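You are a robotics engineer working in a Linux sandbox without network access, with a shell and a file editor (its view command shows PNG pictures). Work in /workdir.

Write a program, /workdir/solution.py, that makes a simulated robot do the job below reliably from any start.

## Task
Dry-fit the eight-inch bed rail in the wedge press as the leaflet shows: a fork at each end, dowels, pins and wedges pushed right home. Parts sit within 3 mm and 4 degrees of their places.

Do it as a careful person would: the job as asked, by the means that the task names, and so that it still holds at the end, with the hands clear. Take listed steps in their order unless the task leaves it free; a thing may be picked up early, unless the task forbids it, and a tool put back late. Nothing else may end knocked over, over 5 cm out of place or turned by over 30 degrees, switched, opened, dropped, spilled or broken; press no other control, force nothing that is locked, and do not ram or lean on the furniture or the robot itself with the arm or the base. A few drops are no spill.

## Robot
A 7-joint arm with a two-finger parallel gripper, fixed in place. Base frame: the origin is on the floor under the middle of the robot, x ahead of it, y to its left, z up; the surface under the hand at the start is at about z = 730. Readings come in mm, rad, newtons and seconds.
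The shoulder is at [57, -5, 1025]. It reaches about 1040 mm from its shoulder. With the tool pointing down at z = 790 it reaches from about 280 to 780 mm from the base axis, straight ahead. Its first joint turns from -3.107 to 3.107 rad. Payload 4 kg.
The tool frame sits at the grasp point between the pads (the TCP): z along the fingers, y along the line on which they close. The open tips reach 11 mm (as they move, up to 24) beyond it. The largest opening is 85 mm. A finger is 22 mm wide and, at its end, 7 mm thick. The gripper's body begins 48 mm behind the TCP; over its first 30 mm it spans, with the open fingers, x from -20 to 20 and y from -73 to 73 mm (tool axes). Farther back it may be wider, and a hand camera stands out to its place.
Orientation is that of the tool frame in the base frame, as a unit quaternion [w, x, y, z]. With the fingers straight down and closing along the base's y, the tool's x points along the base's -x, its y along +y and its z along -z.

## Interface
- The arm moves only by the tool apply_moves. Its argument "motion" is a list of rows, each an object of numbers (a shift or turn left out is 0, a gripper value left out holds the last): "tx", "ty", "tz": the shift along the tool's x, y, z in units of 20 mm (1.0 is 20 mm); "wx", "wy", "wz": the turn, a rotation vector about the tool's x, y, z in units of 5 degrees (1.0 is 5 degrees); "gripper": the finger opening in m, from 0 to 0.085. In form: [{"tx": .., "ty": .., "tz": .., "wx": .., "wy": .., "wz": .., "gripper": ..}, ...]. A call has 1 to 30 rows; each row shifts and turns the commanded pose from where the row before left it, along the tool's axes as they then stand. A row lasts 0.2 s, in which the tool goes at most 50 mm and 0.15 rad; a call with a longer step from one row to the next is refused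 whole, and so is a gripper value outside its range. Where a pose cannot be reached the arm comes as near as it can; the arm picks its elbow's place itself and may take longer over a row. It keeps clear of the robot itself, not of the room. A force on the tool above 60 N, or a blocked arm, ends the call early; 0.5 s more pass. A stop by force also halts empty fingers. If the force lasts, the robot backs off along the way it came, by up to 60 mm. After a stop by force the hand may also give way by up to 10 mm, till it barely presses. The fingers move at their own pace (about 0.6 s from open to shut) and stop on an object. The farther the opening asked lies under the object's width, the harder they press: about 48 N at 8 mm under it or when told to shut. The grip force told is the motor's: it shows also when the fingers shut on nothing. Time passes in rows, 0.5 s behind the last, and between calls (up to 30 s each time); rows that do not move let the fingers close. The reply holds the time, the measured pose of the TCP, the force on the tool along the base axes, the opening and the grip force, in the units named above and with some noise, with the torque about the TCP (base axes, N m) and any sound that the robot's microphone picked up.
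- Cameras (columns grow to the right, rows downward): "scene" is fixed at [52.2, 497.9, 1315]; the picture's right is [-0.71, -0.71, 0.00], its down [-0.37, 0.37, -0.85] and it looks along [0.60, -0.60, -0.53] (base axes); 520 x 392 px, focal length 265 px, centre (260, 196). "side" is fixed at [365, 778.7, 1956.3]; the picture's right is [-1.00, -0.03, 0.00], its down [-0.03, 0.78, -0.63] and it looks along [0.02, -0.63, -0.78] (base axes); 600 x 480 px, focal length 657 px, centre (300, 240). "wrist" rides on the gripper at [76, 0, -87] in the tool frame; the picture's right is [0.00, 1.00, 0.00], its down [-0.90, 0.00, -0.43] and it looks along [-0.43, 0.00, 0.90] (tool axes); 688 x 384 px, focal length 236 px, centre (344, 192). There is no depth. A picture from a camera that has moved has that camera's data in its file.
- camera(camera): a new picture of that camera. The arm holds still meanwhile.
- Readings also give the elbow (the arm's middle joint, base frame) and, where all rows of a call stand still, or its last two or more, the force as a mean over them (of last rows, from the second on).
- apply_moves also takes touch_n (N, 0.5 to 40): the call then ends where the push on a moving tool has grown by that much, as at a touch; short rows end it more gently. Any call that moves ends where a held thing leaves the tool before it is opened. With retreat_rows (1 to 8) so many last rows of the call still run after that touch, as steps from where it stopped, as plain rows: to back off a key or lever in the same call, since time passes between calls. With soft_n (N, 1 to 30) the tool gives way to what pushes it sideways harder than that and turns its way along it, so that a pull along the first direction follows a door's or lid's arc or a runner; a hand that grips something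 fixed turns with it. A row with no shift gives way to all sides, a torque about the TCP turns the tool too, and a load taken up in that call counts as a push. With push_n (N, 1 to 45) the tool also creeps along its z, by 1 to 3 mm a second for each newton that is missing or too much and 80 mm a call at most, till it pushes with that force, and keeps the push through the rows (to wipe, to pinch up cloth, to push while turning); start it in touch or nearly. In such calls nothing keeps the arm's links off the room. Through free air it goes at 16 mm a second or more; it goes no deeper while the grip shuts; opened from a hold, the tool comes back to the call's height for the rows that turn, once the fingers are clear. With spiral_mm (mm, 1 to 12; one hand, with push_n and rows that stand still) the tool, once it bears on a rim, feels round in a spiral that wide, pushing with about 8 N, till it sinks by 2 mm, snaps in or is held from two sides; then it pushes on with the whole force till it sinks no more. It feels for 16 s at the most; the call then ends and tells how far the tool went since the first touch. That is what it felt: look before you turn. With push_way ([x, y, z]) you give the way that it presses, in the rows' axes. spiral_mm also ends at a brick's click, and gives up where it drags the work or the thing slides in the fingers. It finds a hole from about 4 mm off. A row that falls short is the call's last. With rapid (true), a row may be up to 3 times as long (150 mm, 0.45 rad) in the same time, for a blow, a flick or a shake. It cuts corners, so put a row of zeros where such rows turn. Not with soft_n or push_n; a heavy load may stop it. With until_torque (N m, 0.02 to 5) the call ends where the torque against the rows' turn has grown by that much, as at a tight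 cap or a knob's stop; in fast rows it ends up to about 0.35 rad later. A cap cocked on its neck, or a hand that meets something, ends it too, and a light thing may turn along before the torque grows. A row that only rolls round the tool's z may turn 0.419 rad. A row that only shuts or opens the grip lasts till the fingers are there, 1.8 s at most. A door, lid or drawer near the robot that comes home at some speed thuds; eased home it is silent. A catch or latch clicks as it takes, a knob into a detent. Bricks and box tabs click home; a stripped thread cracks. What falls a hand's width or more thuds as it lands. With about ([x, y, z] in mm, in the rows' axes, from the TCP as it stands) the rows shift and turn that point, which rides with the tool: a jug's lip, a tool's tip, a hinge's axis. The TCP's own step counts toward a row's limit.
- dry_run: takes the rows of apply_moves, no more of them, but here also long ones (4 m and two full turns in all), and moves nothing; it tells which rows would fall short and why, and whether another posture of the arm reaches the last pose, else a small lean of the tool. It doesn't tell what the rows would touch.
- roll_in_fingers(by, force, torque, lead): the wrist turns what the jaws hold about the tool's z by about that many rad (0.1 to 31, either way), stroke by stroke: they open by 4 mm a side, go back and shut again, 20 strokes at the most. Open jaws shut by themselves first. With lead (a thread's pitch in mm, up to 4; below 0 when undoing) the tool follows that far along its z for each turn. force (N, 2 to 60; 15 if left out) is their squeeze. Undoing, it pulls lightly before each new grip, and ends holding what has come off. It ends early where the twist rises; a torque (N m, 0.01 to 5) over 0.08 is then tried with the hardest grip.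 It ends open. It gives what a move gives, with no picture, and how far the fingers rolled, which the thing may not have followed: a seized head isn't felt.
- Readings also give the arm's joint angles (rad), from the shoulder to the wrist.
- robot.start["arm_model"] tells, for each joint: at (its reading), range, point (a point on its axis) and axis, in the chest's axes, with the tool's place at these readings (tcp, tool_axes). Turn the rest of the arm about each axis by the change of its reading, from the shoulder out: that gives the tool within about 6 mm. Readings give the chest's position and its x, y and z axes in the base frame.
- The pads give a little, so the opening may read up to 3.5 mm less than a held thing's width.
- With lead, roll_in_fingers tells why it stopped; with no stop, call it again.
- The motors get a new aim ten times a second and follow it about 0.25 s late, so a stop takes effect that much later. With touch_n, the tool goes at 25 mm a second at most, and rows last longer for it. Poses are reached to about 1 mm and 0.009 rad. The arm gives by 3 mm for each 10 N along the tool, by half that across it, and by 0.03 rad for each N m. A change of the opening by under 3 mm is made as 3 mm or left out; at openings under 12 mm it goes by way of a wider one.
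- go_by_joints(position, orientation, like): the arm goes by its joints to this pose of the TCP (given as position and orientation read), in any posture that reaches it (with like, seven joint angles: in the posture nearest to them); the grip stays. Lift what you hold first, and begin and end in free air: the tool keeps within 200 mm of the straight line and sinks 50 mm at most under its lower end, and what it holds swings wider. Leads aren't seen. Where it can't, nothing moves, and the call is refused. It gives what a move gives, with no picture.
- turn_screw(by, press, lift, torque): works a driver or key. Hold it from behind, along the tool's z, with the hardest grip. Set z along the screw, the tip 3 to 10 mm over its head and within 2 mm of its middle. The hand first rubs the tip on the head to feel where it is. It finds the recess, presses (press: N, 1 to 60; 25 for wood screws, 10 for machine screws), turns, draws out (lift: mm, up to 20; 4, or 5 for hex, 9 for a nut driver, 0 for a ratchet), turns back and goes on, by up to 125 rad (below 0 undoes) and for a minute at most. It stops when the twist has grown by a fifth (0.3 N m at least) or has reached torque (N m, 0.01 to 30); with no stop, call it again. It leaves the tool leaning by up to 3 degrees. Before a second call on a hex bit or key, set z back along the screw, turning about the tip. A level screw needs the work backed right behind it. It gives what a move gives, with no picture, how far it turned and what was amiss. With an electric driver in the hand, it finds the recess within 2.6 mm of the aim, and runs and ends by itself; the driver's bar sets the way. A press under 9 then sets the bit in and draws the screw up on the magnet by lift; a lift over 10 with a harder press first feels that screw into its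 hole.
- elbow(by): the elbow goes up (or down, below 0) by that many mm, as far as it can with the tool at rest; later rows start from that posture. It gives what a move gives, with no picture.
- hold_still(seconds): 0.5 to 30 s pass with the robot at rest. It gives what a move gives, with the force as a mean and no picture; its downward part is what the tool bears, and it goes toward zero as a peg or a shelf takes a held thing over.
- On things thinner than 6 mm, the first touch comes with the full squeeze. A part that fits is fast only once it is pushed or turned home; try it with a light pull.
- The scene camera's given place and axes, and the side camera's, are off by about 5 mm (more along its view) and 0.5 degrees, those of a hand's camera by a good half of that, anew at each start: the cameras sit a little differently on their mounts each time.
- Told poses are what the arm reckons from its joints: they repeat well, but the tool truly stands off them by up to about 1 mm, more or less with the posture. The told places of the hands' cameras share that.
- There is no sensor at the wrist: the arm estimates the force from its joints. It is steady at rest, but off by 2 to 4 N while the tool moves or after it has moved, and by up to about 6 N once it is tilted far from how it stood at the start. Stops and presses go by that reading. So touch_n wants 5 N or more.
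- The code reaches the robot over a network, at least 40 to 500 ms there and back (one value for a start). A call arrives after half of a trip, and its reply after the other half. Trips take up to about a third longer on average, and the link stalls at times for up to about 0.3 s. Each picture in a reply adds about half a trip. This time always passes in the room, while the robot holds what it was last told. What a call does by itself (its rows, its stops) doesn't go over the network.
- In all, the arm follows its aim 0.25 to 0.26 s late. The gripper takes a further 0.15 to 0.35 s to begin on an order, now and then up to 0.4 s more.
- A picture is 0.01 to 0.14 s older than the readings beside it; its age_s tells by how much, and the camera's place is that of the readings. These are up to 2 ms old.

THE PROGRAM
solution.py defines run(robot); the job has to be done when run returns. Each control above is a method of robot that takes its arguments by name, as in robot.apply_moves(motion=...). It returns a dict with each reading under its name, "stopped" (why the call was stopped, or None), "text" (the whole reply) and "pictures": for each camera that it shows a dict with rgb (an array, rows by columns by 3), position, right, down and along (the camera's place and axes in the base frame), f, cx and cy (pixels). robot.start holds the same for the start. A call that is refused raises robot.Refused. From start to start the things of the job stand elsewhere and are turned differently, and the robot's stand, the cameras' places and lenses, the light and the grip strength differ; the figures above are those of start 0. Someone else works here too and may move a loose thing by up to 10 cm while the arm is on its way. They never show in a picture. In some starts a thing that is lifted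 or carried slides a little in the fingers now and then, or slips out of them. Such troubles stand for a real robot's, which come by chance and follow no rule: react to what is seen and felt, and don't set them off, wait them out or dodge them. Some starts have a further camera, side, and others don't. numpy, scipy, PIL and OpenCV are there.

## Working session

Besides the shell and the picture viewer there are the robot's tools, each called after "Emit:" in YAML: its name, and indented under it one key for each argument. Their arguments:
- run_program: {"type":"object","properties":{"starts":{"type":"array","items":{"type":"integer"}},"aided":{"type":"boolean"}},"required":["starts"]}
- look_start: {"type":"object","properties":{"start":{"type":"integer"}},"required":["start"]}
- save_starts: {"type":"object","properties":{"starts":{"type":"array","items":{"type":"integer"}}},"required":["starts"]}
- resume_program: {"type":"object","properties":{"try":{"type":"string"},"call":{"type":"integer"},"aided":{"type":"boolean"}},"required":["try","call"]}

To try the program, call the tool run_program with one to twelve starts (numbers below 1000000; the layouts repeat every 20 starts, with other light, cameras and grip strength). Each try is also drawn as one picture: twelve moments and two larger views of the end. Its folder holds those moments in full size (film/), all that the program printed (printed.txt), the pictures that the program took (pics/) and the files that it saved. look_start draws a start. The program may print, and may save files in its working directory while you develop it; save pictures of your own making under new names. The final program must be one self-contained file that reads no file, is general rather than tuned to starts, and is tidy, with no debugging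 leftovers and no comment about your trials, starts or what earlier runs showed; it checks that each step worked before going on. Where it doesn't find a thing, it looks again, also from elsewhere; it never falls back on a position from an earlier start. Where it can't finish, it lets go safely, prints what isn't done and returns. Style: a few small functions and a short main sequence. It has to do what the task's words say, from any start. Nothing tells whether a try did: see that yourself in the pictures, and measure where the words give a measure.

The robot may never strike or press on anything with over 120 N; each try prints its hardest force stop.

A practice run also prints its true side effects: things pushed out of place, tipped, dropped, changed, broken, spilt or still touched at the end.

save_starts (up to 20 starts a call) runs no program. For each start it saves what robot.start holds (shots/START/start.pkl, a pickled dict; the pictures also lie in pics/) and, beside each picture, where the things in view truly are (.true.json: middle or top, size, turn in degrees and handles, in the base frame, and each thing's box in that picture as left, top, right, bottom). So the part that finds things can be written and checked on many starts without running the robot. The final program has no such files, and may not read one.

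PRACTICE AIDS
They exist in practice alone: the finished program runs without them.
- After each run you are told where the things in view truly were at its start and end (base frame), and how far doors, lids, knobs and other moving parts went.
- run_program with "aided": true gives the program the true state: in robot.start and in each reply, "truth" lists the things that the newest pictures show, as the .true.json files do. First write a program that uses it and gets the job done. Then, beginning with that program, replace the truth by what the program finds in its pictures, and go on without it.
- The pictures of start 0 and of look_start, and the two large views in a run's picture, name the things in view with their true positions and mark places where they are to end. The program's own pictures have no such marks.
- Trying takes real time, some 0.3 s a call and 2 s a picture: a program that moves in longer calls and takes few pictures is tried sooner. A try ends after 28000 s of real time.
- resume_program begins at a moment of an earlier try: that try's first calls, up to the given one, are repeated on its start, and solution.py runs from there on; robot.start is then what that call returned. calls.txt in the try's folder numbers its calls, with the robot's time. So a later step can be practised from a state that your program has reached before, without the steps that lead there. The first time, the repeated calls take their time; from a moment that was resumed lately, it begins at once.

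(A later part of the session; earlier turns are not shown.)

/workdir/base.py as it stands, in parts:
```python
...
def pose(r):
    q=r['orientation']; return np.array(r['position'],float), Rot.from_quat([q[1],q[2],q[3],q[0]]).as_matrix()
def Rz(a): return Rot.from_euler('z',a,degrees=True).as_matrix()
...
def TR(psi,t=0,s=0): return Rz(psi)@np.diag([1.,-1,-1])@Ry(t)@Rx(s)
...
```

Emit:
run_program:
  starts: [0]

```text
start 0: the program ran to its end; ended at 106 s after 70 calls; force stops 0; side effects: none; picture: runs/004_start0/film.png
truly, at the start (base frame, mm): wide cherry board middle [445.0, 296.0, 805.0], turned 0.0 degrees; narrow cherry board middle [445.0, 224.0, 773.0], turned 0.0 degrees; shouldered batten middle [268.0, -85.0, 741.0], turned -90.0 degrees; walnut fork middle [396.0, -468.0, 782.0], turned 128.0 degrees; steel pin middle [445.0, -344.0, 755.0], turned -90.0 degrees; red wedge middle [371.0, -20.0, 740.0], turned 98.0 degrees; walnut fork middle [484.0, -497.0, 782.0], turned -67.0 degrees; steel pin middle [445.0, -397.0, 755.0], turned -90.0 degrees; red wedge middle [361.0, -191.0, 740.0], turned -109.0 degrees; fluted dowel middle [298.0, -346.0, 756.0], turned -90.0 degrees; fluted dowel middle [298.0, -390.0, 756.0], turned -90.0 degrees; fluted dowel middle [298.0, -434.0, 756.0], turned -90.0 degrees; fluted dowel middle [342.0, -346.0, 756.0], turned -90.0 degrees; fluted dowel middle [342.0, -390.0, 756.0], turned -90.0 degrees; fluted dowel middle [342.0, -434.0, 756.0], turned -90.0 degrees
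truly, at the end (base frame, mm): wide cherry board middle [445.0, 296.0, 805.0], turned 0.0 degrees; narrow cherry board middle [445.0, 224.0, 773.0], turned 0.0 degrees; shouldered batten middle [268.0, -85.0, 741.0], turned -90.0 degrees; walnut fork middle [396.0, -468.0, 782.0], turned 128.0 degrees; steel pin middle [445.0, -344.0, 755.0], turned -90.0 degrees; red wedge middle [371.0, -20.0, 740.0], turned 98.0 degrees; walnut fork middle [484.0, -497.0, 782.0], turned -67.0 degrees; steel pin middle [445.0, -397.0, 755.0], turned -90.0 degrees; red wedge middle [361.0, -191.0, 740.0], turned -109.0 degrees; fluted dowel middle [298.0, -346.0, 756.0], turned -90.0 degrees; fluted dowel middle [298.0, -390.0, 756.0], turned -90.0 degrees; fluted dowel middle [298.0, -434.0, 756.0], turned -90.0 degrees; fluted dowel middle [342.0, -346.0, 756.0], turned -90.0 degrees; fluted dowel middle [342.0, -390.0, 756.0], turned -90.0 degrees; fluted dowel middle [342.0, -434.0, 756.0], turned -90.0 degrees; rail leaflet middle [641.0, -476.0, 863.0], turned -91.0 degrees
20.] 90 -10 err [0.7 0.8 0.1] [-0.06  0.18  0.23] None [-1.6, 1.1, -0.8] [-0.232, 0.361, -0.284, 1.895, 0.346, 0.935, 1.33]
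18 move [445. -60. 920.] 90 -30 err [ 0.1  0.2 -0.1] [-0.08 -0.12 -0.14] None [0.2, 2.1, -1.1] [0.103, 0.433, -0.183, 1.922, 0.677, 1.065, 0.873]
19 move [445. -60. 920.] 0 0 err [-0.2 -0.2 -0.3] [-0.   -0.23  0.23] None [-0.4, 0.8, -0.9] [-0.143, 0.337, 0.023, 1.892, -0.01, 0.908, 0.175]
20 move [445. -60. 920.] -90 -10 err [-0.1 -0.1 -0.5] [-0.01  0.42 -0.13] None [-0.8, 2.2, -0.8] [-0.04, 0.38, 0.333, 1.862, -0.335, 1.012, -1.026]
21 move [445. -60. 860.] -90 0 err [0.3 0.2 0.4] [ 0.24 -0.08 -0.  ] None [1.3, 0.8, -1.9] [0.11, 0.454, 0.367, 1.983, -0.239, 0.745, -1.171]
22 move [445. -60. 860.] -180 0 err [-0.2 -0.1  0. ] [-0.23 -0.   -0.  ] None [-0.4, 1.3, -0.2] [0.419, 0.536, 0.81, 1.993, -0.522, 0.827, -2.456]
23 move [ 360. -190.  830.] -180 0 err [ 0.2 -0.1 -0.5] [ 0.   -0.23  0.34] None [0.2, 0.5, -1.4] [-0.024, 0.532, 0.747, 2.136, -0.585, 0.681, -1.965]
24 move [ 350. -170.  800.] -90 0 err [0.9 0.  0.1] [-0.32 -0.   -0.08] None [-0.3, 0.3, -1.2] [-0.332, 0.506, 0.262, 2.208, -0.278, 0.457, -0.759]
25 move [ 340. -250. 1000.] -180 -30 err [-0.5 -1.9  0.1] [ 0.39 -0.13 -0.13] None [0.5, 3.4, 1.1] [-0.588, 0.045, 0.559, 2.131, -0.681, 0.866, -1.58]
26 move [ 340. -330.  900.] -180 0 err [-0.2  0.4 -0.5] [0.11 0.23 0.11] None [0.5, 1.4, -2.1] [-0.45, 0.499, 0.604, 1.792, -0.337, 0.958, -1.946]
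27 move [ 330. -390.  830.] -180 0 err [ 0.  -0.9 -0.4] [ 0.23  0.11 -0.  ] None [0.6, 1.7, -0.6] [-0.637, 0.686, 0.518, 1.721, -0.428, 0.853, -1.796]
28 move [ 330. -390.  830.] -90 20 err [ 0.3  1.2 -0.6] [-0.44 -0.08  0.01] None [-0.9, 2.1, -0.5] [-0.557, 0.56, 0.349, 2.033, 0.176, 0.311, -0.901]
29 move [ 400. -370.  870.] -180 0 err [-0.2 -0.2  1.1] [ 0.11  0.11 -0.11] None [-0.3, 0.9, -1.7] [-0.483, 0.675, 0.569, 1.581, -0.41, 1.009, -1.969]
30 move [ 445. -390.  870.] -90 20 err [-0.2 -0.4 -0.4] [-0.12 -0.08  0.01] None [0.0, 0.8, 0.0] [-0.431, 0.625, 0.321, 1.688, 0.145, 0.635, -1.005]
31 move [ 400. -470.  880.] -180 -20 err [-0.8  0.2  0.7] [ 0.13  0.08 -0.09] None [-1.2, 1.0, -0.5] [-0.906, 0.7, 0.347, 1.499, -0.684, 0.946, -1.58]
32 move [ 445. -470.  900.] -90 0 err [0.7 0.3 0.1] [-0.32 -0.    0.16] None [-0.2, 1.3, -0.5] [-0.812, 0.824, 0.157, 1.077, -0.119, 1.244, -0.613]
33 move [ 400. -400. 1100.] -90 0 err [-0.4 -1.  -0.4] [ 0.41 -0.24  0.16] None [0.9, 1.7, -1.2] [-0.785, 0.529, 0.18, 0.977, -0.098, 1.646, -0.635]
34
```

```bash
cd /workdir; cat > mo.py <<'E'
import sys,pickle,numpy as np,cv2
def mont(ims,cols,out):
    ims=list(ims)
    while len(ims)%cols: ims.append(ims[0]*0)
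    cv2.imwrite(out,np.vstack([np.hstack(ims[i:i+cols]) for i in range(0,len(ims),cols)]))
if __name__=='__main__':
    d=sys.argv[1]; ims=[]
    for n in sys.argv[4:]:
        c=list(pickle.load(open(f'{d}/{n}.pkl','rb'))['pictures'].values())[0]
        im=cv2.resize(c['rgb'][...,::-1],None,fx=float(sys.argv[3]),fy=float(sys.argv[3]),interpolation=cv2.INTER_CUBIC); cv2.putText(im,n,(5,25),0,0.8,(0,0,255),2); ims.append(im)
    mont(ims,int(sys.argv[2]),'v/t.png')
E
python3 mo.py runs/004_start0 3 0.95 s00 s01 s02 s03 s05 s06 s09 s12 s13 s14 s18 s19 s21 s22 s23
```

```text
(no output)
```

View /workdir/v/t.png

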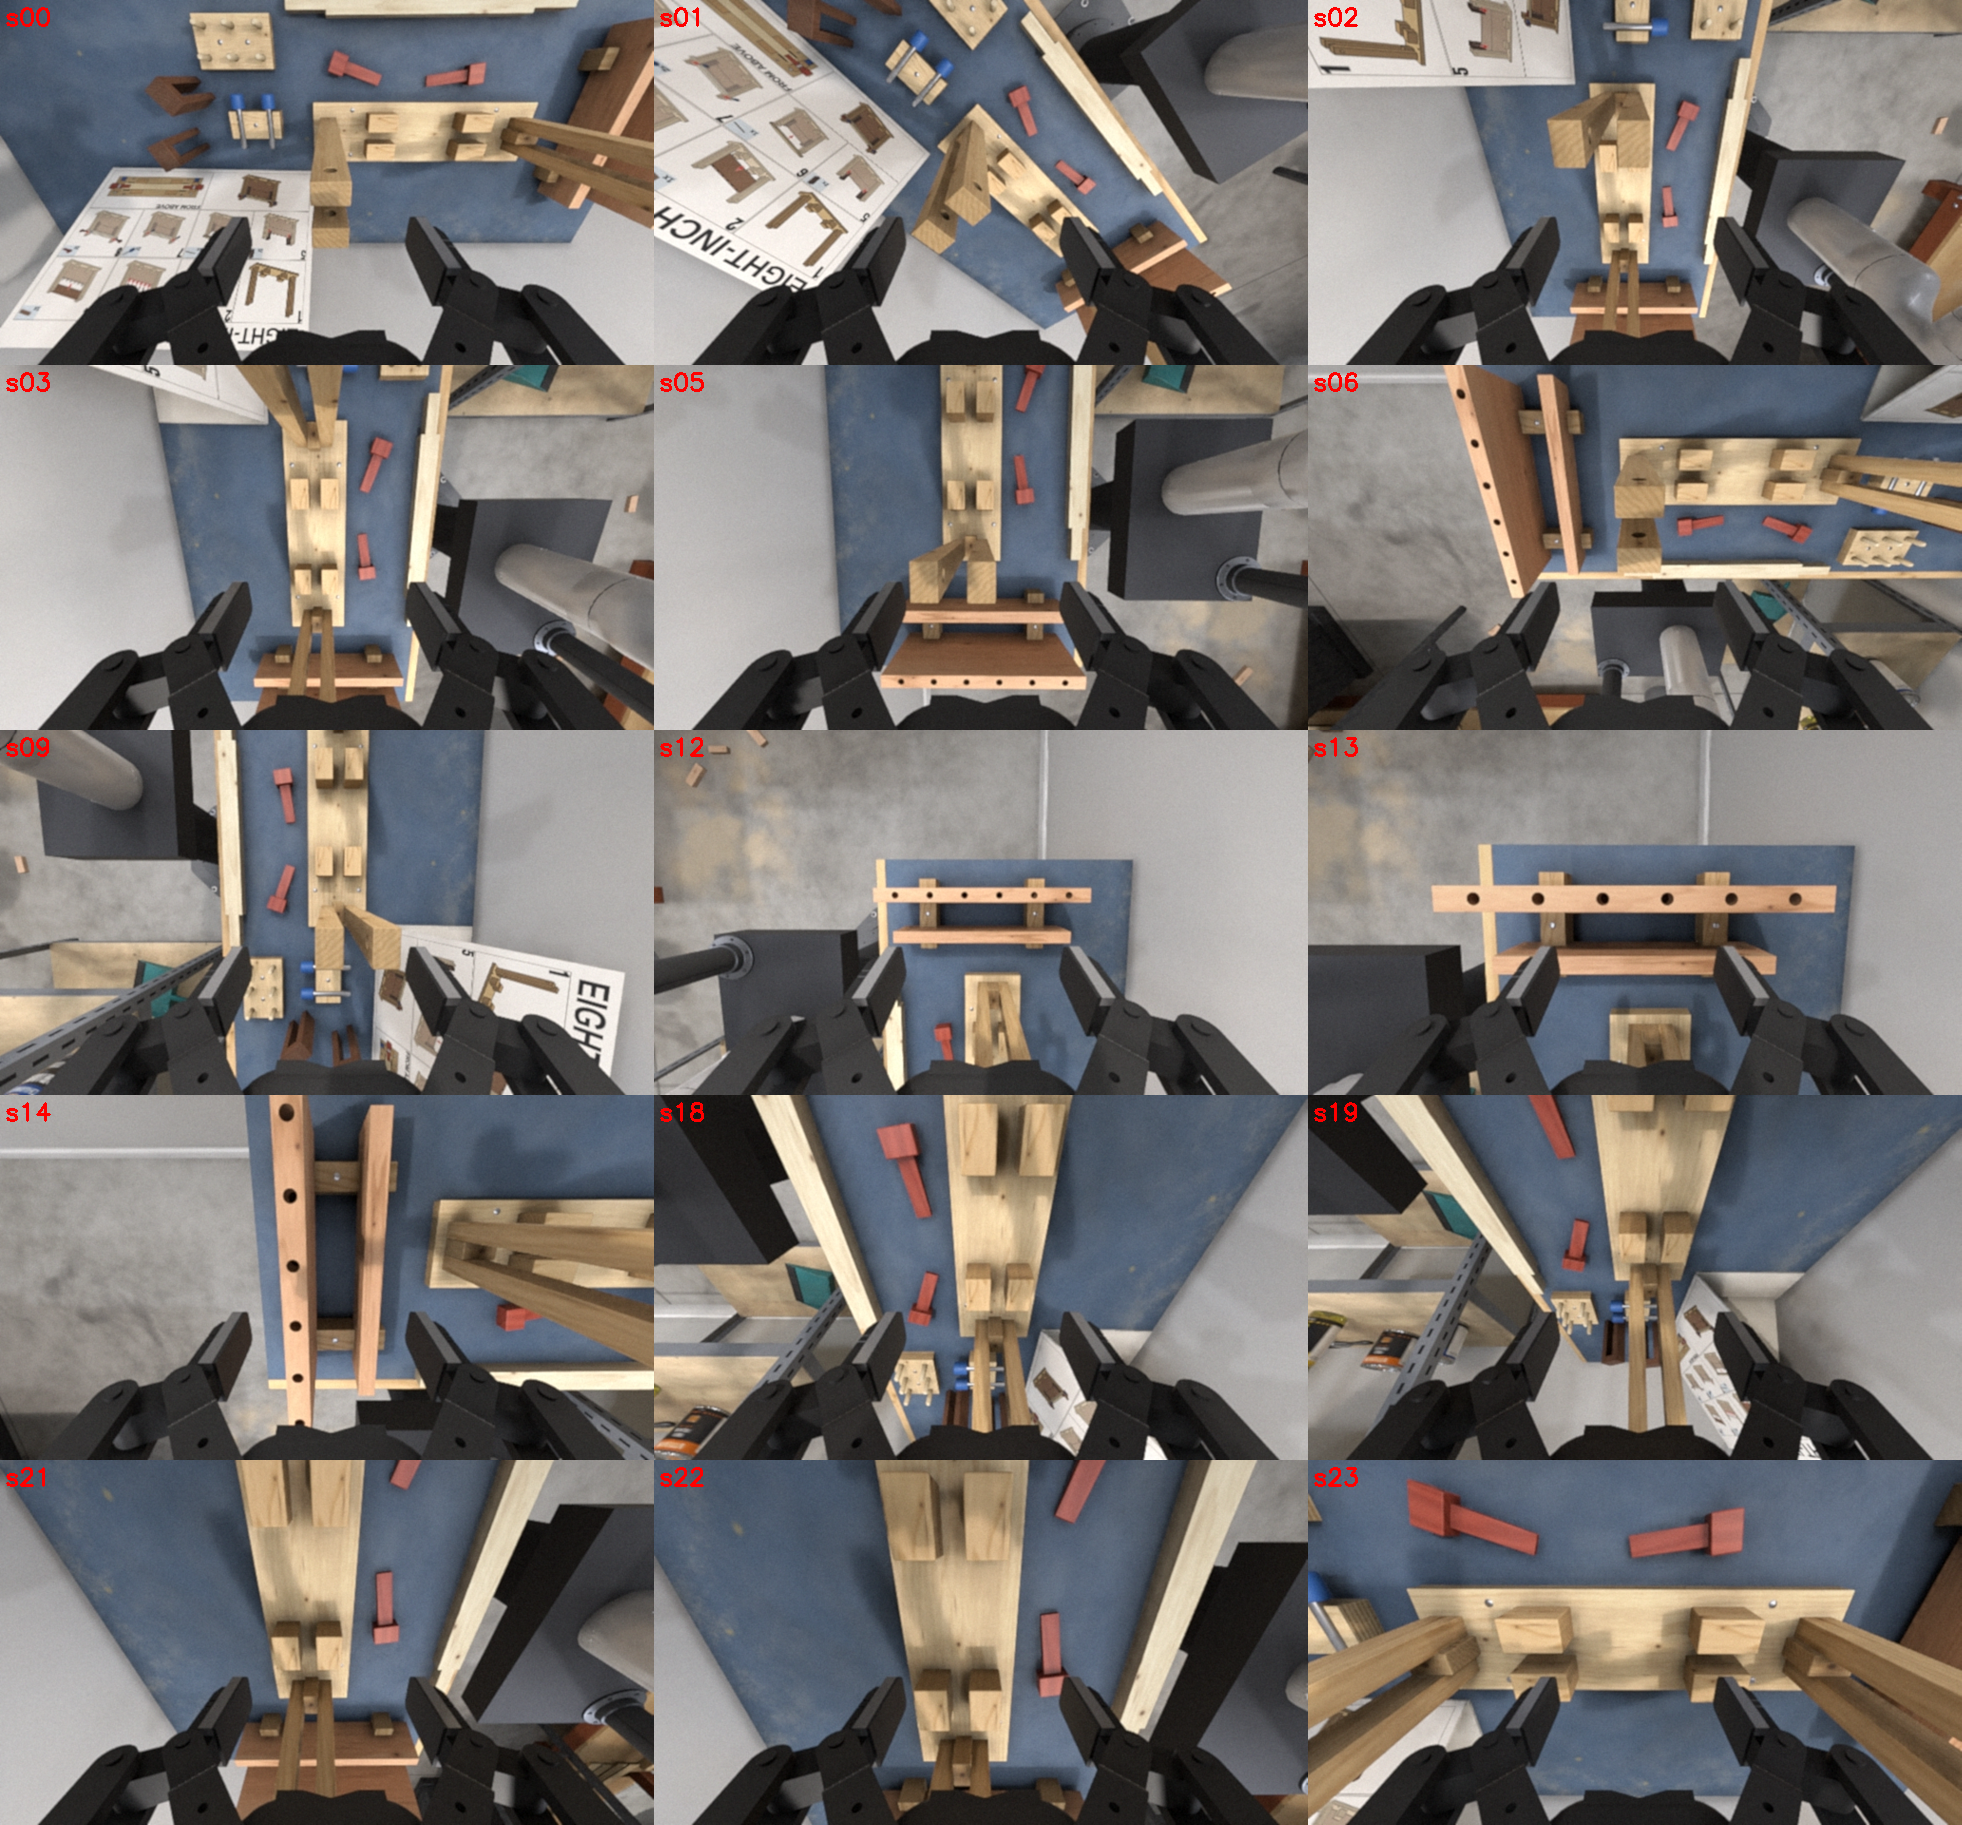

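```bash
cd /workdir; python3 mo.py runs/004_start0 2 1.4 s24 s25 s28 s30 s31 s32
```

```text
(no output)
```

View /workdir/v/t.png

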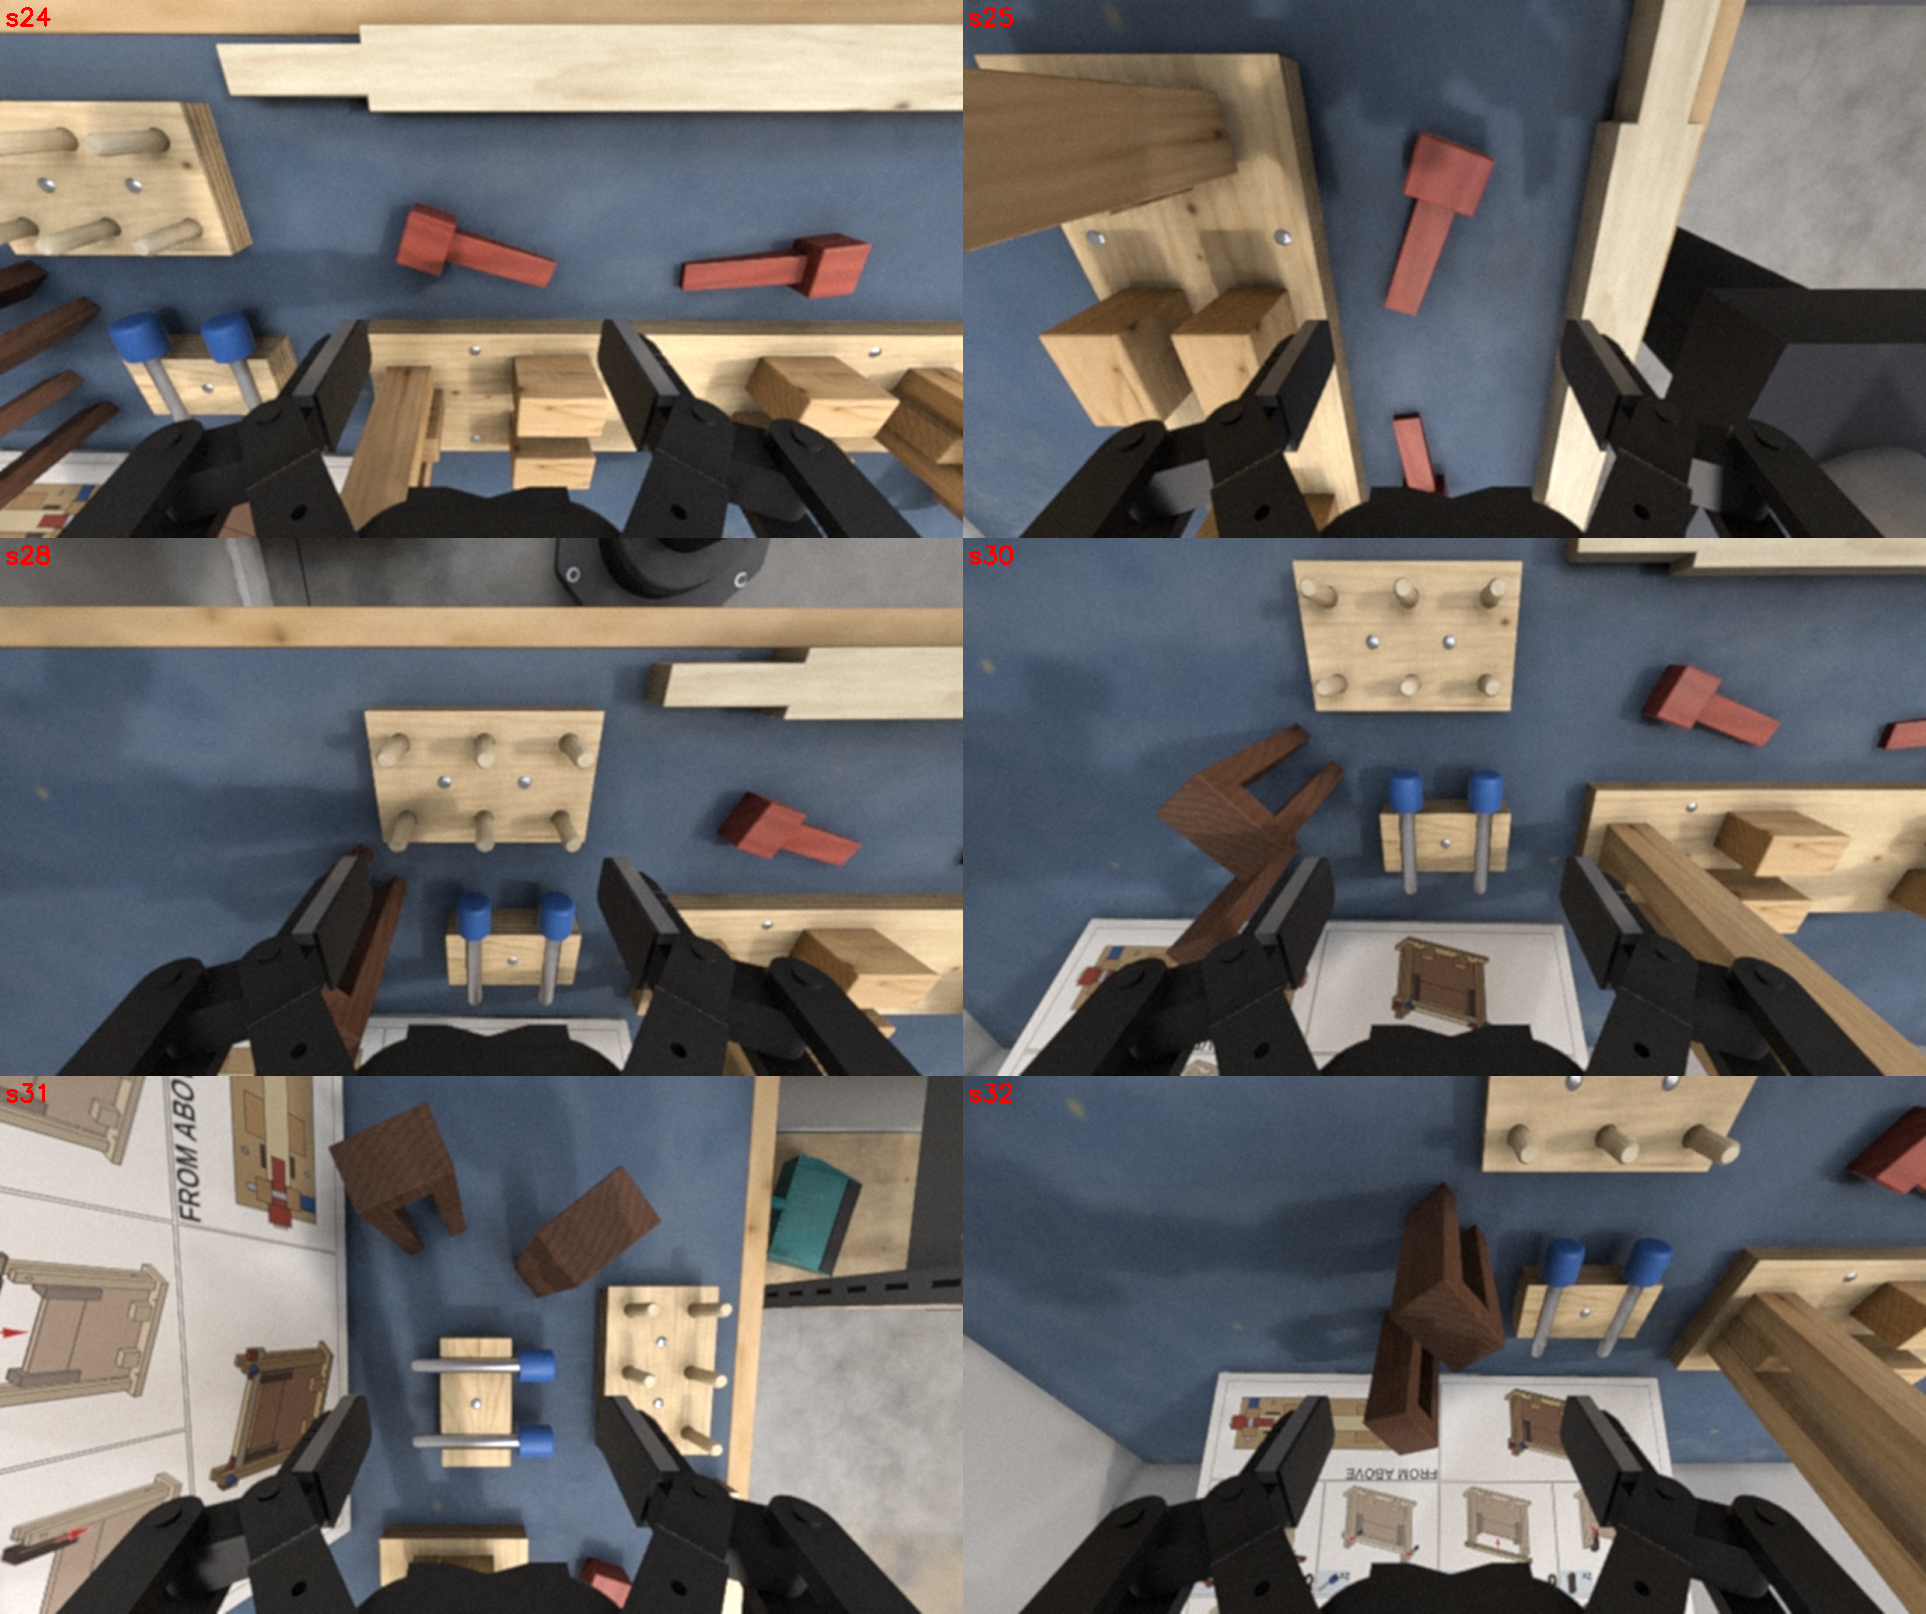

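```bash
cd /workdir; cat > vis0.py <<'E'
import numpy as np, cv2, pickle
from scipy.spatial import ConvexHull
from scipy.spatial.transform import Rotation as Rot
from base import pose,Rz,Ry,Rx,TR
def T(p=(0,0,0),R=np.eye(3)):
    M=np.eye(4); M[:3,:3]=R; M[:3,3]=p; return M
def ap(M,P): return P@M[:3,:3].T+M[:3,3]
inv=np.linalg.inv
def twist(v): return T(v[:3],Rot.from_rotvec(np.radians(v[3:])).as_matrix())
# parametric solids: (vertices, edges, planes)
class Prism:
    """two matching rings of points"""
    def __init__(s,A,B,round=False,flat=False):
        A=np.array(A,float);B=np.array(B,float); n=len(A); s.V=np.vstack([A,B]); c=s.V.mean(0); s.flat=flat
        N=[]
        for i in range(n):
            j=(i+1)%n; m=np.cross(B[j]-A[i],B[i]-A[j]); m/=np.linalg.norm(m); m*=np.sign(m@(A[i]-c)); N.append([*m,-m@A[i]])
        for Q in (A,B):
            m=np.cross(Q[n//3]-Q[0],Q[2*n//3]-Q[0]); m/=np.linalg.norm(m); m*=np.sign(m@(Q[0]-c)); N.append([*m,-m@Q[0]])
        s.N=np.array(N); s.E=[]
        for i in range(n):
            j=(i+1)%n
            s.E+=[(i,j,i,n,1),(n+i,n+j,i,n+1,1),(i,n+i,i,(i-1)%n,not round)]
        if flat: s.E=[e for e in s.E if e[3]==n+1]
def box(x,y,z):
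    r=[(x[0],y[0]),(x[1],y[0]),(x[1],y[1]),(x[0],y[1])]
    return Prism([(*q,z[0]) for q in r],[(*q,z[1]) for q in r])
def cyl(a,b,r,r2=None,flat=False,n=24):
    a=np.array(a,float);b=np.array(b,float); d=(b-a)/np.linalg.norm(b-a); u=np.cross(d,[0.,1,0] if abs(d[1])<.9 else [1.,0,0]); u/=np.linalg.norm(u); v=np.cross(d,u)
    t=np.arange(n)*2*np.pi/n; ring=np.outer(np.cos(t),u)+np.outer(np.sin(t),v)
    return Prism(a+r*ring,b+(r2 or r)*ring,True,flat)
def disc(c,nrm,r): return cyl(np.array(c)-np.array(nrm)*0.05,np.array(c)+np.array(nrm)*0.01,r,flat=True)
def inside(S,P):
    return np.any([((P@s.N[:,:3].T+s.N[:,3])<0).all(1) for s in S if not s.flat],0)
def hidden(S,P,eye):
    h=np.zeros(len(P),bool)
    for s in S:
        if s.flat: continue
        a=P@s.N[:,:3].T+s.N[:,3]+0.15; b=s.N[:,:3]@eye+s.N[:,3]+0.15
        t=a/(a-b+1e-12)
        lo=np.where((a>0),np.where(b<0,t,2),0).max(1); hi=np.where((a<0)&(b>0),t,1).min(1)
        h|=lo<hi
    return h
def layout(S,step=3):
    L=[]
    for k,s in enumerate(S):
        for (i,j,f,g,sh) in s.E:
            n=max(1,int(np.linalg.norm(s.V[i]-s.V[j])/step))
            L+=[(k,i,j,f,g,sh,(m+.5)/n) for m in range(n)]
    return np.array(L)
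def points(S,L):
    off=np.cumsum([0]+[len(s.V) for s in S]); V=np.vstack([s.V for s in S]); on=np.cumsum([0]+[len(s.N) for s in S]); N=np.vstack([s.N for s in S])
    k,i,j,f,g=L[:,:5].T.astype(int); A=V[off[k]+i];B=V[off[k]+j]; D=B-A
    return A+D*L[:,6:7],D/np.linalg.norm(D,axis=1,keepdims=True),N[on[k]+f,:3],N[on[k]+g,:3]
def real(S,L):
    P,D,n1,n2=points(S,L); fl=np.array([s.flat for s in S])[L[:,0].astype(int)]
    c=sum(inside(S,P+0.3*(a*n1+b*n2)).astype(int) for a,b in [(1,-1),(-1,1),(1,1)])
    return L[fl|(c%2==0)|((L[:,5]==0)&(c<3))]
class View:
    def __init__(s,r):
        c=r['pictures']['wrist']; s.rgb=c['rgb']; s.tool=T(*pose(r)); s.f=c['f']; s.c=np.array([c['cx'],c['cy']])
        s.cam=T(c['position'],np.array([c['right'],c['down'],c['along']]).T); s.open=r['opening']; s.r=r
        s.img=cv2.GaussianBlur(s.rgb.astype(np.float32),(0,0),0.6)
def project(v,C,P,K=(0,0,0,0)):
    Q=ap(inv(C),P); x=Q[:,:2]/np.maximum(Q[:,2:],1)
    x=x*(1+K[3]*(x*x).sum(1,keepdims=True))
    return x*v.f*(1+K[0])+v.c-0.5+K[1:3],Q[:,2]
GM=np.zeros((384,688),np.uint8)
cv2.fillPoly(GM,[np.array([(20,384),(105,300),(170,280),(230,220),(272,220),(272,270),(245,320),(255,360),(285,340),(415,340),(440,360),(445,320),(420,270),(420,220),(462,220),(520,280),(590,300),(675,384)])],1)
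def visible(v,C,S,L,K,occ=None,mask=GM):
    P,D,n1,n2=points(S,L); eye=C[:3,3]; w=eye-P; w/=np.linalg.norm(w,axis=1,keepdims=True)
    a=(n1*w).sum(1);b=(n2*w).sum(1); fl=np.array([s.flat for s in S])[L[:,0].astype(int)]
    ok=np.where(fl,b>0.25,np.where(L[:,5]>0,np.maximum(a,b)>0.02,a*b<0))
    uv,z=project(v,C,P,K); ok&=(z>20)&(uv[:,0]>4)&(uv[:,0]<683)&(uv[:,1]>4)&(uv[:,1]<379)
    i=np.flatnonzero(ok); i=i[mask[uv[i,1].astype(int),uv[i,0].astype(int)]==0]; i=i[~hidden(S+(occ or []),P[i],eye)]
    t=project(v,C,P[i]+D[i]*0.2,K)[0]-uv[i]; t/=np.linalg.norm(t,axis=1,keepdims=True)+1e-9
    return i,uv[i],np.c_[-t[:,1],t[:,0]]
def search(v,uv,n,rng):
    s=np.arange(-rng-1,rng+1.01,0.5); t=np.c_[n[:,1],-n[:,0]]; pr=0
    for k in (-1,0,1):
        m=(uv[:,None]+k*t[:,None]+s[None,:,None]*n[:,None]).astype(np.float32)
        pr=pr+cv2.remap(v.img,m[...,0],m[...,1],cv2.INTER_CUBIC,borderMode=cv2.BORDER_REPLICATE)/3
    g=np.linalg.norm(pr[:,2:]-pr[:,:-2],axis=2); s=s[1:-1]
    pk=(g[:,1:-1]>=g[:,:-2])&(g[:,1:-1]>g[:,2:]); sc=np.where(pk,np.minimum(g[:,1:-1],30)*np.exp(-.5*(s[1:-1]/(rng*.7))**2),0)
    j=sc.argmax(1)+1; r=np.arange(len(uv)); a,b,c=g[r,j-1],g[r,j],g[r,j+1]
    d=s[j]+0.25*(a-c)/(a-2*b+c-1e-9)
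    return d,np.where(sc.max(1)>0,np.clip((b-4)/16,0,1),0)
def overlay(v,uv,sc=2,crop=None):
    im=cv2.resize(v.rgb[...,::-1],None,fx=sc,fy=sc,interpolation=cv2.INTER_CUBIC)
    for p in uv: cv2.circle(im,tuple((((p+.5)*sc-.5)*16).astype(int)),12,(0,255,0),-1,cv2.LINE_AA,4)
    return im if crop is None else im[int(crop[1]*sc):int(crop[3]*sc),int(crop[0]*sc):int(crop[2]*sc)]
def moved(S,M):
    import copy; O=[]
    for s in S:
        o=copy.copy(s); o.V=ap(M,s.V); o.N=s.N@inv(M); O.append(o)
    return O
E
cat > geo.py <<'E'
from vis0 import *
import json,os,sys
from mo import mont
G=dict(px=445,py=-54,pyaw=0,bx=55,by=200,bz=18,k0=10.5,k1=40,ky0=55,ky1=105,kz=58,p0=11,p1=31,py0=158,py1=188,pz=290,sy0=151,sy1=188,sz=60,hz=272,hr=5.5,hy=173,scx=42,scy=130,
 dx0=-165,dx1=-85,dy0=-398,dy1=-274,dz=18,cx0=-22,cx1=26,cy0=-362,cy1=-272,cz=24,wy=350,ny=278,wx=0,nx=0,wyaw=0,nyaw=0,whs=48,whr=5.5,
 dwx=-125,dwy=-336,dwz=48,pn1=-290,pn2=-343,pnx=-48,pnz=25,kl=22,
 btx=268,bty=-85,btyaw=-90,btl=157,btw=10,
 w1x=371,w1y=-20,w1a=98,w2x=361,w2y=-191,w2a=-109,wh=25,ww=9,wz0=4,wz1=12,
 f1x=396,f1y=-468,f1a=128,f2x=484,f2y=-497,f2a=-67,fg=11,fz=92,
 c0=0,c1=0,c2=0,c3=0,c4=0,c5=0,K0=0,K1=0,K2=0,K3=0)
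if os.path.exists('G.json'): G.update(json.load(open('G.json')))
class O: pass
def build(G):
    g=O(); g.__dict__.update(G); S=[box((-g.bx,g.bx),(-g.by,g.by),(0,g.bz))]
    for a in (1,-1):
        for b in (1,-1):
            S+=[box((a*g.k0,a*g.k1),(b*g.ky0,b*g.ky1),(g.bz,g.kz)),box((a*g.p0,a*g.p1),(b*g.py0,b*g.py1),(g.bz,g.pz))]
            S+=[disc((a*g.p1,b*g.hy,g.hz),(a,0,0),g.hr),disc((a*g.p0,b*g.hy,g.hz),(-a,0,0),g.hr)]
        S+=[box((-g.p0,g.p0),(a*g.sy0,a*g.sy1),(g.bz,g.sz))]
    S+=[box((g.dx0,g.dx1),(g.dy0,g.dy1),(0,g.dz)),box((g.cx0,g.cx1),(g.cy0,g.cy1),(0,g.cz))]
    for a in (-22,22):
        for b in (-44,0,44): S+=[cyl((g.dwx+a,g.dwy+b,g.dz),(g.dwx+a,g.dwy+b,g.dwz),5)]
    for y in (g.pn1,g.pn2): S+=[cyl((g.pnx,y,g.pnz),(g.pnx+g.kl,y,g.pnz),11),cyl((g.pnx+g.kl,y,g.pnz),(g.pnx+92,y,g.pnz),5)]
    S+=moved([box((-150,150),(-10,10),(8,141))]+[disc((g.whs*k,0,141),(0,0,1),g.whr) for k in np.arange(-2.5,3)],T((g.wx,g.wy,0),Rz(g.wyaw)))
    S+=moved([box((-150,150),(-10,10),(8,78))],T((g.nx,g.ny,0),Rz(g.nyaw)))
    S=moved(S,T((g.px,g.py,730),Rz(g.pyaw)))
    S+=moved([box((-g.btl,g.btl),(-16,16),(0,22)),box((g.btl,218),(-g.btw,g.btw),(0,22)),box((-218,-g.btl),(-g.btw,g.btw),(0,22))],T((g.btx,g.bty,730),Rz(g.btyaw)))
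    for x,y,a in ((g.w1x,g.w1y,g.w1a),(g.w2x,g.w2y,g.w2a)):
        r=[(-45.5,0),(45.5-g.wh,0),(45.5-g.wh,g.wz1),(-45.5,g.wz0)]
        S+=moved([box((45.5-g.wh,45.5),(-16,16),(0,20)),Prism([(u,-g.ww,w) for u,w in r],[(u,g.ww,w) for u,w in r])],T((x,y,730),Rz(a)))
    for x,y,a in ((g.f1x,g.f1y,g.f1a),(g.f2x,g.f2y,g.f2a)):
        S+=moved([box((-15,15),(-23,23),(g.fz,104)),box((-15,15),(g.fg,23),(0,g.fz)),box((-15,15),(-23,-g.fg),(0,g.fz))],T((x,y,730),Rz(a)))
    return S
def cal(G): return twist(np.array([G[f'c{i}'] for i in range(6)])),np.array([G[f'K{i}'] for i in range(4)])
VS=[View(pickle.load(open(f'runs/004_start0/s{i:02d}.pkl','rb'))) for i in range(35)]
def show(ids,sc=1.4,cols=2,crop=None):
    S=build(G); L=real(S,layout(S,3)); X,K=cal(G)
    mont([overlay(VS[i],visible(VS[i],VS[i].cam@X@twist(DV[i]),S,L,K)[1],sc,crop[n] if crop else None) for n,i in enumerate(ids)],cols,'v/t.png')
DV=np.zeros((35,6))
def fit(names,rng,ids=range(35),perview=False):
    S=build(G); L=real(S,layout(S,3)); X,K=cal(G); P0=points(S,L)[0]; var=[]
    for n in names:
        e=1e-4 if n in('K0','K3') else 0.01; H=dict(G); H[n]+=e; var.append((points(build(H),L)[0] if not(n[0] in 'cK' and n[1].isdigit()) else P0,*cal(H),e))
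    A=np.zeros((len(names),)*2); B=np.zeros(len(names)); R=[]
    for k in ids:
        v=VS[k]; W=twist(DV[k]); i,uv,n=visible(v,v.cam@X@W,S,L,K); d,w=search(v,uv,n,rng); w=w/(1+(d/(rng*.3))**2)**2
        J=np.array([((project(v,v.cam@X2@W,P[i],K2)[0]-uv)*n).sum(1)/e for P,X2,K2,e in var]).T
        if perview:
            J2=np.array([((project(v,v.cam@X@twist(DV[k]+e),P0[i],K)[0]-uv)*n).sum(1)/.01 for e in np.eye(6)*.01]).T
            pr=np.diag([3,3,3,100,100,100.])*perview; Hh=inv(J2.T@(J2*w[:,None])+pr); C=J.T@(J2*w[:,None]); b2=J2.T@(w*d)-pr@DV[k]
            A-=C@Hh@C.T; B-=C@Hh@b2; R.append((k,Hh,C,b2))
        A+=J.T@(J*w[:,None]); B+=J.T@(w*d); fit.res.append(d[w>.1])
    x=np.linalg.solve(A+np.eye(len(names))*0.3,B)
    for n,u in zip(names,x): G[n]+=float(u)
    for k,Hh,C,b2 in R: DV[k]+=Hh@(b2-C.T@x)
    r=np.concatenate(fit.res); fit.res=[]; print(rng,len(r),np.median(abs(r)).round(3),abs(x).max().round(2))
fit.res=[]
if __name__=='__main__': show([0,5,6,23,30,31])
E
python3 geo.py
```

```text
Traceback (most recent call last):
  File "/workdir/geo.py", line 35, in <module>
    VS=[View(pickle.load(open(f'runs/004_start0/s{i:02d}.pkl','rb'))) for i in range(35)]
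        ~~~~^^^^^^^^^^^^^^^^^^^^^^^^^^^^^^^^^^^^^^^^^^^^^^^^^^^^^^^^^
  File "/workdir/vis0.py", line 61, in __init__
    c=r['pictures']['wrist']; s.rgb=c['rgb']; s.tool=T(*pose(r)); s.f=c['f']; s.c=np.array([c['cx'],c['cy']])
                                                        ~~~~^^^
  File "/workdir/base.py", line 4, in pose
    q=r['orientation']; return np.array(r['position'],float), Rot.from_quat([q[1],q[2],q[3],q[0]]).as_matrix()
      ~^^^^^^^^^^^^^^^
KeyError: 'orientation'
```

View /workdir/v/t.png

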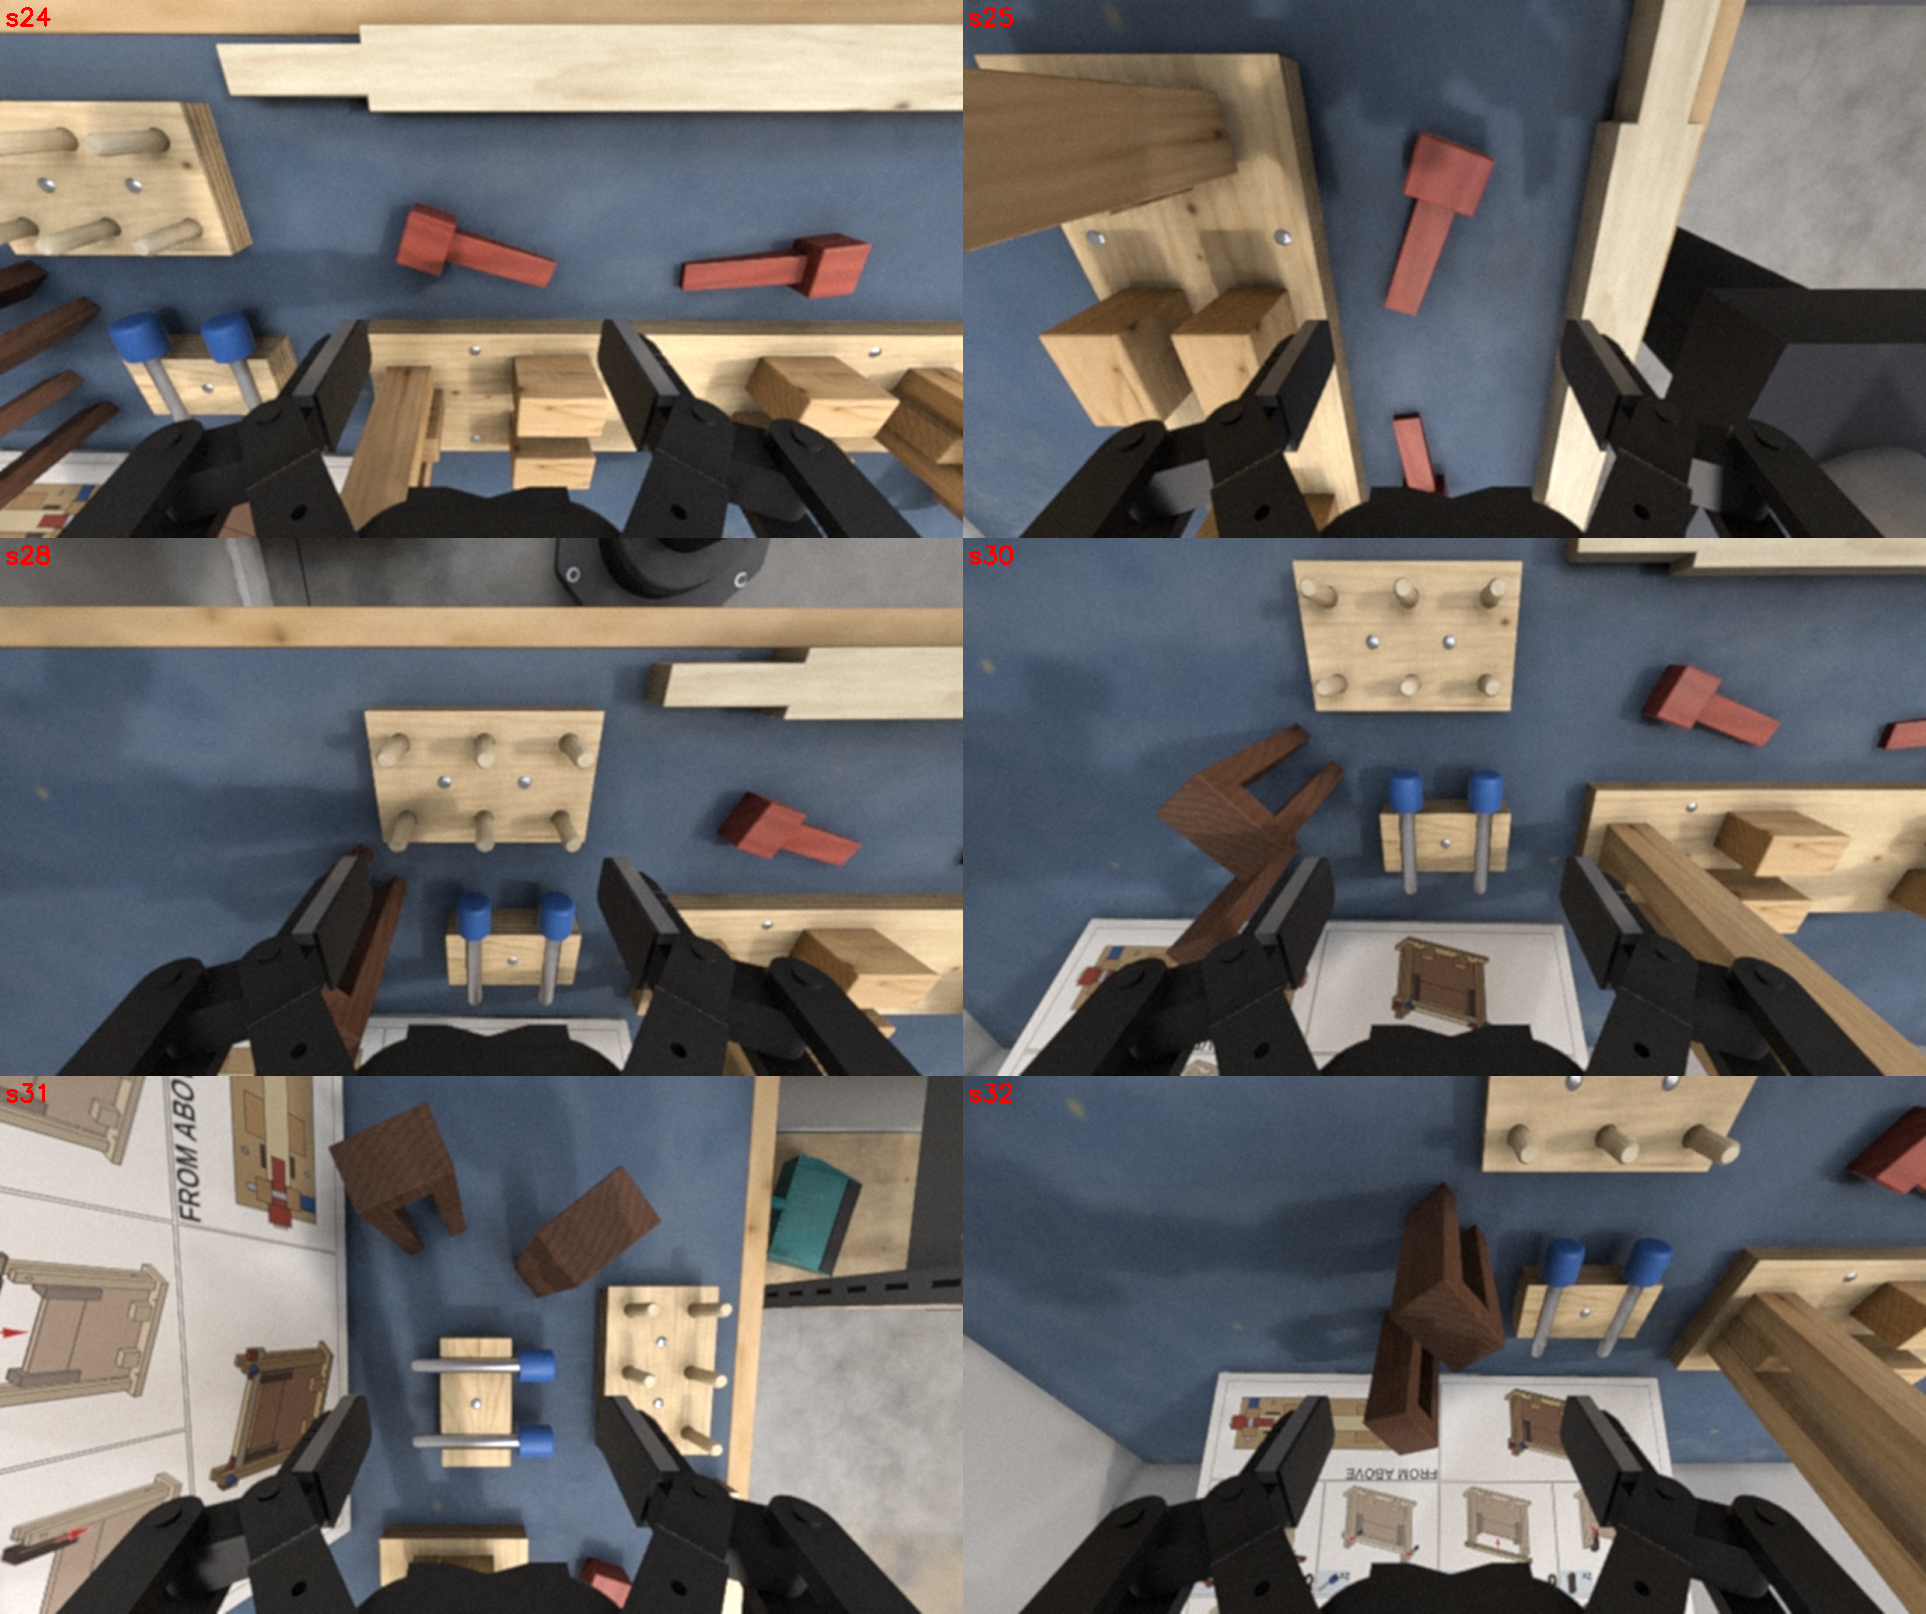

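```bash
cd /workdir; sed -i "s/ s.tool=T(\*pose(r));//; s/s.open=r\['opening'\]; //" vis0.py; python3 - <<'E'
import pickle,numpy as np
from vis0 import *
r=pickle.load(open('runs/004_start0/s00.pkl','rb')); print({k:v for k,v in r.items() if k!='pictures'})
for s in range(20):
    r=pickle.load(open(f'shots/{s}/start.pkl','rb')); M=inv(T(*pose(r)))@View(r).cam
    print(s,M[:3,3].round(2),np.degrees(Rot.from_matrix(M[:3,:3]@Rz(-90)).as_rotvec()).round(2),r['pictures']['wrist']['f'],r['arm_model']['point'][0])
E
python3 geo.py && echo ok
```

```text
{'stopped': None, 'text': 'taken', 'taken': ''}
0 [ 76.23  -0.33 -86.45] [ -0.06 -25.34   0.06] 235.7 [60.0, 0.0, -128.4]
1 [ 76.53  -0.23 -86.45] [ -0.05 -25.59  -0.04] 235.7 [60.0, 0.0, -128.4]
2 [ 76.4  -0.1 -86.5] [ -0.04 -25.44   0.  ] 235.7 [60.0, 0.0, -128.4]
3 [ 76.1   0.  -86.3] [ -0.04 -25.45  -0.03] 235.7 [60.0, 0.0, -128.4]
4 [ 7.65e+01  3.00e-02 -8.64e+01] [ -0.09 -25.56   0.08] 235.7 [60.0, 0.0, -128.4]
5 [ 76.4   -0.25 -86.4 ] [  0.05 -25.4    0.04] 235.7 [60.0, 0.0, -128.4]
6 [ 76.3   0.1 -86.4] [ -0.03 -25.57  -0.08] 235.7 [60.0, 0.0, -128.4]
7 [ 76.7   -0.28 -86.3 ] [ 7.000e-02 -2.554e+01 -1.000e-02] 235.7 [60.0, 0.0, -128.4]
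8 [ 76.2   0.  -86.5] [-1.000e-02 -2.545e+01 -7.000e-02] 235.7 [60.0, 0.0, -128.4]
9 [ 7.65e+01 -1.00e-02 -8.65e+01] [ -0.07 -25.48  -0.07] 235.7 [60.0, 0.0, -128.4]
10 [ 76.4   0.  -86.5] [ -0.09 -25.56  -0.05] 235.7 [60.0, 0.0, -128.4]
11 [ 76.2  -0.4 -86.3] [ -0.04 -25.49   0.04] 235.7 [60.0, 0.0, -128.4]
12 [ 76.1   -0.27 -86.2 ] [ 2.000e-02 -2.556e+01  4.000e-02] 235.7 [60.0, 0.0, -128.4]
13 [ 76.   -0.1 -86.4] [ -0.09 -25.55   0.04] 235.7 [60.0, 0.0, -128.4]
14 [ 76.6   -0.25 -86.4 ] [  0.05 -25.52  -0.08] 235.7 [60.0, 0.0, -128.4]
15 [ 76.6  -0.1 -86.3] [ 2.000e-02 -2.552e+01  1.000e-01] 235.7 [60.0, 0.0, -128.4]
16 [ 76.4   0.1 -86.3] [ 7.00e-02 -2.54e+01  2.00e-02] 235.7 [60.0, 0.0, -128.4]
17 [ 76.7   0.3 -86.5] [ -0.03 -25.51  -0.08] 235.7 [60.0, 0.0, -128.4]
18 [ 77.6    0.34 -85.9 ] [  0.11 -25.44  -0.15] 235.7 [60.0, 0.0, -128.4]
19 [ 7.623e+01  3.000e-02 -8.645e+01] [ -0.04 -25.53  -0.05] 235.7 [60.0, 0.0, -128.4]
ok
```

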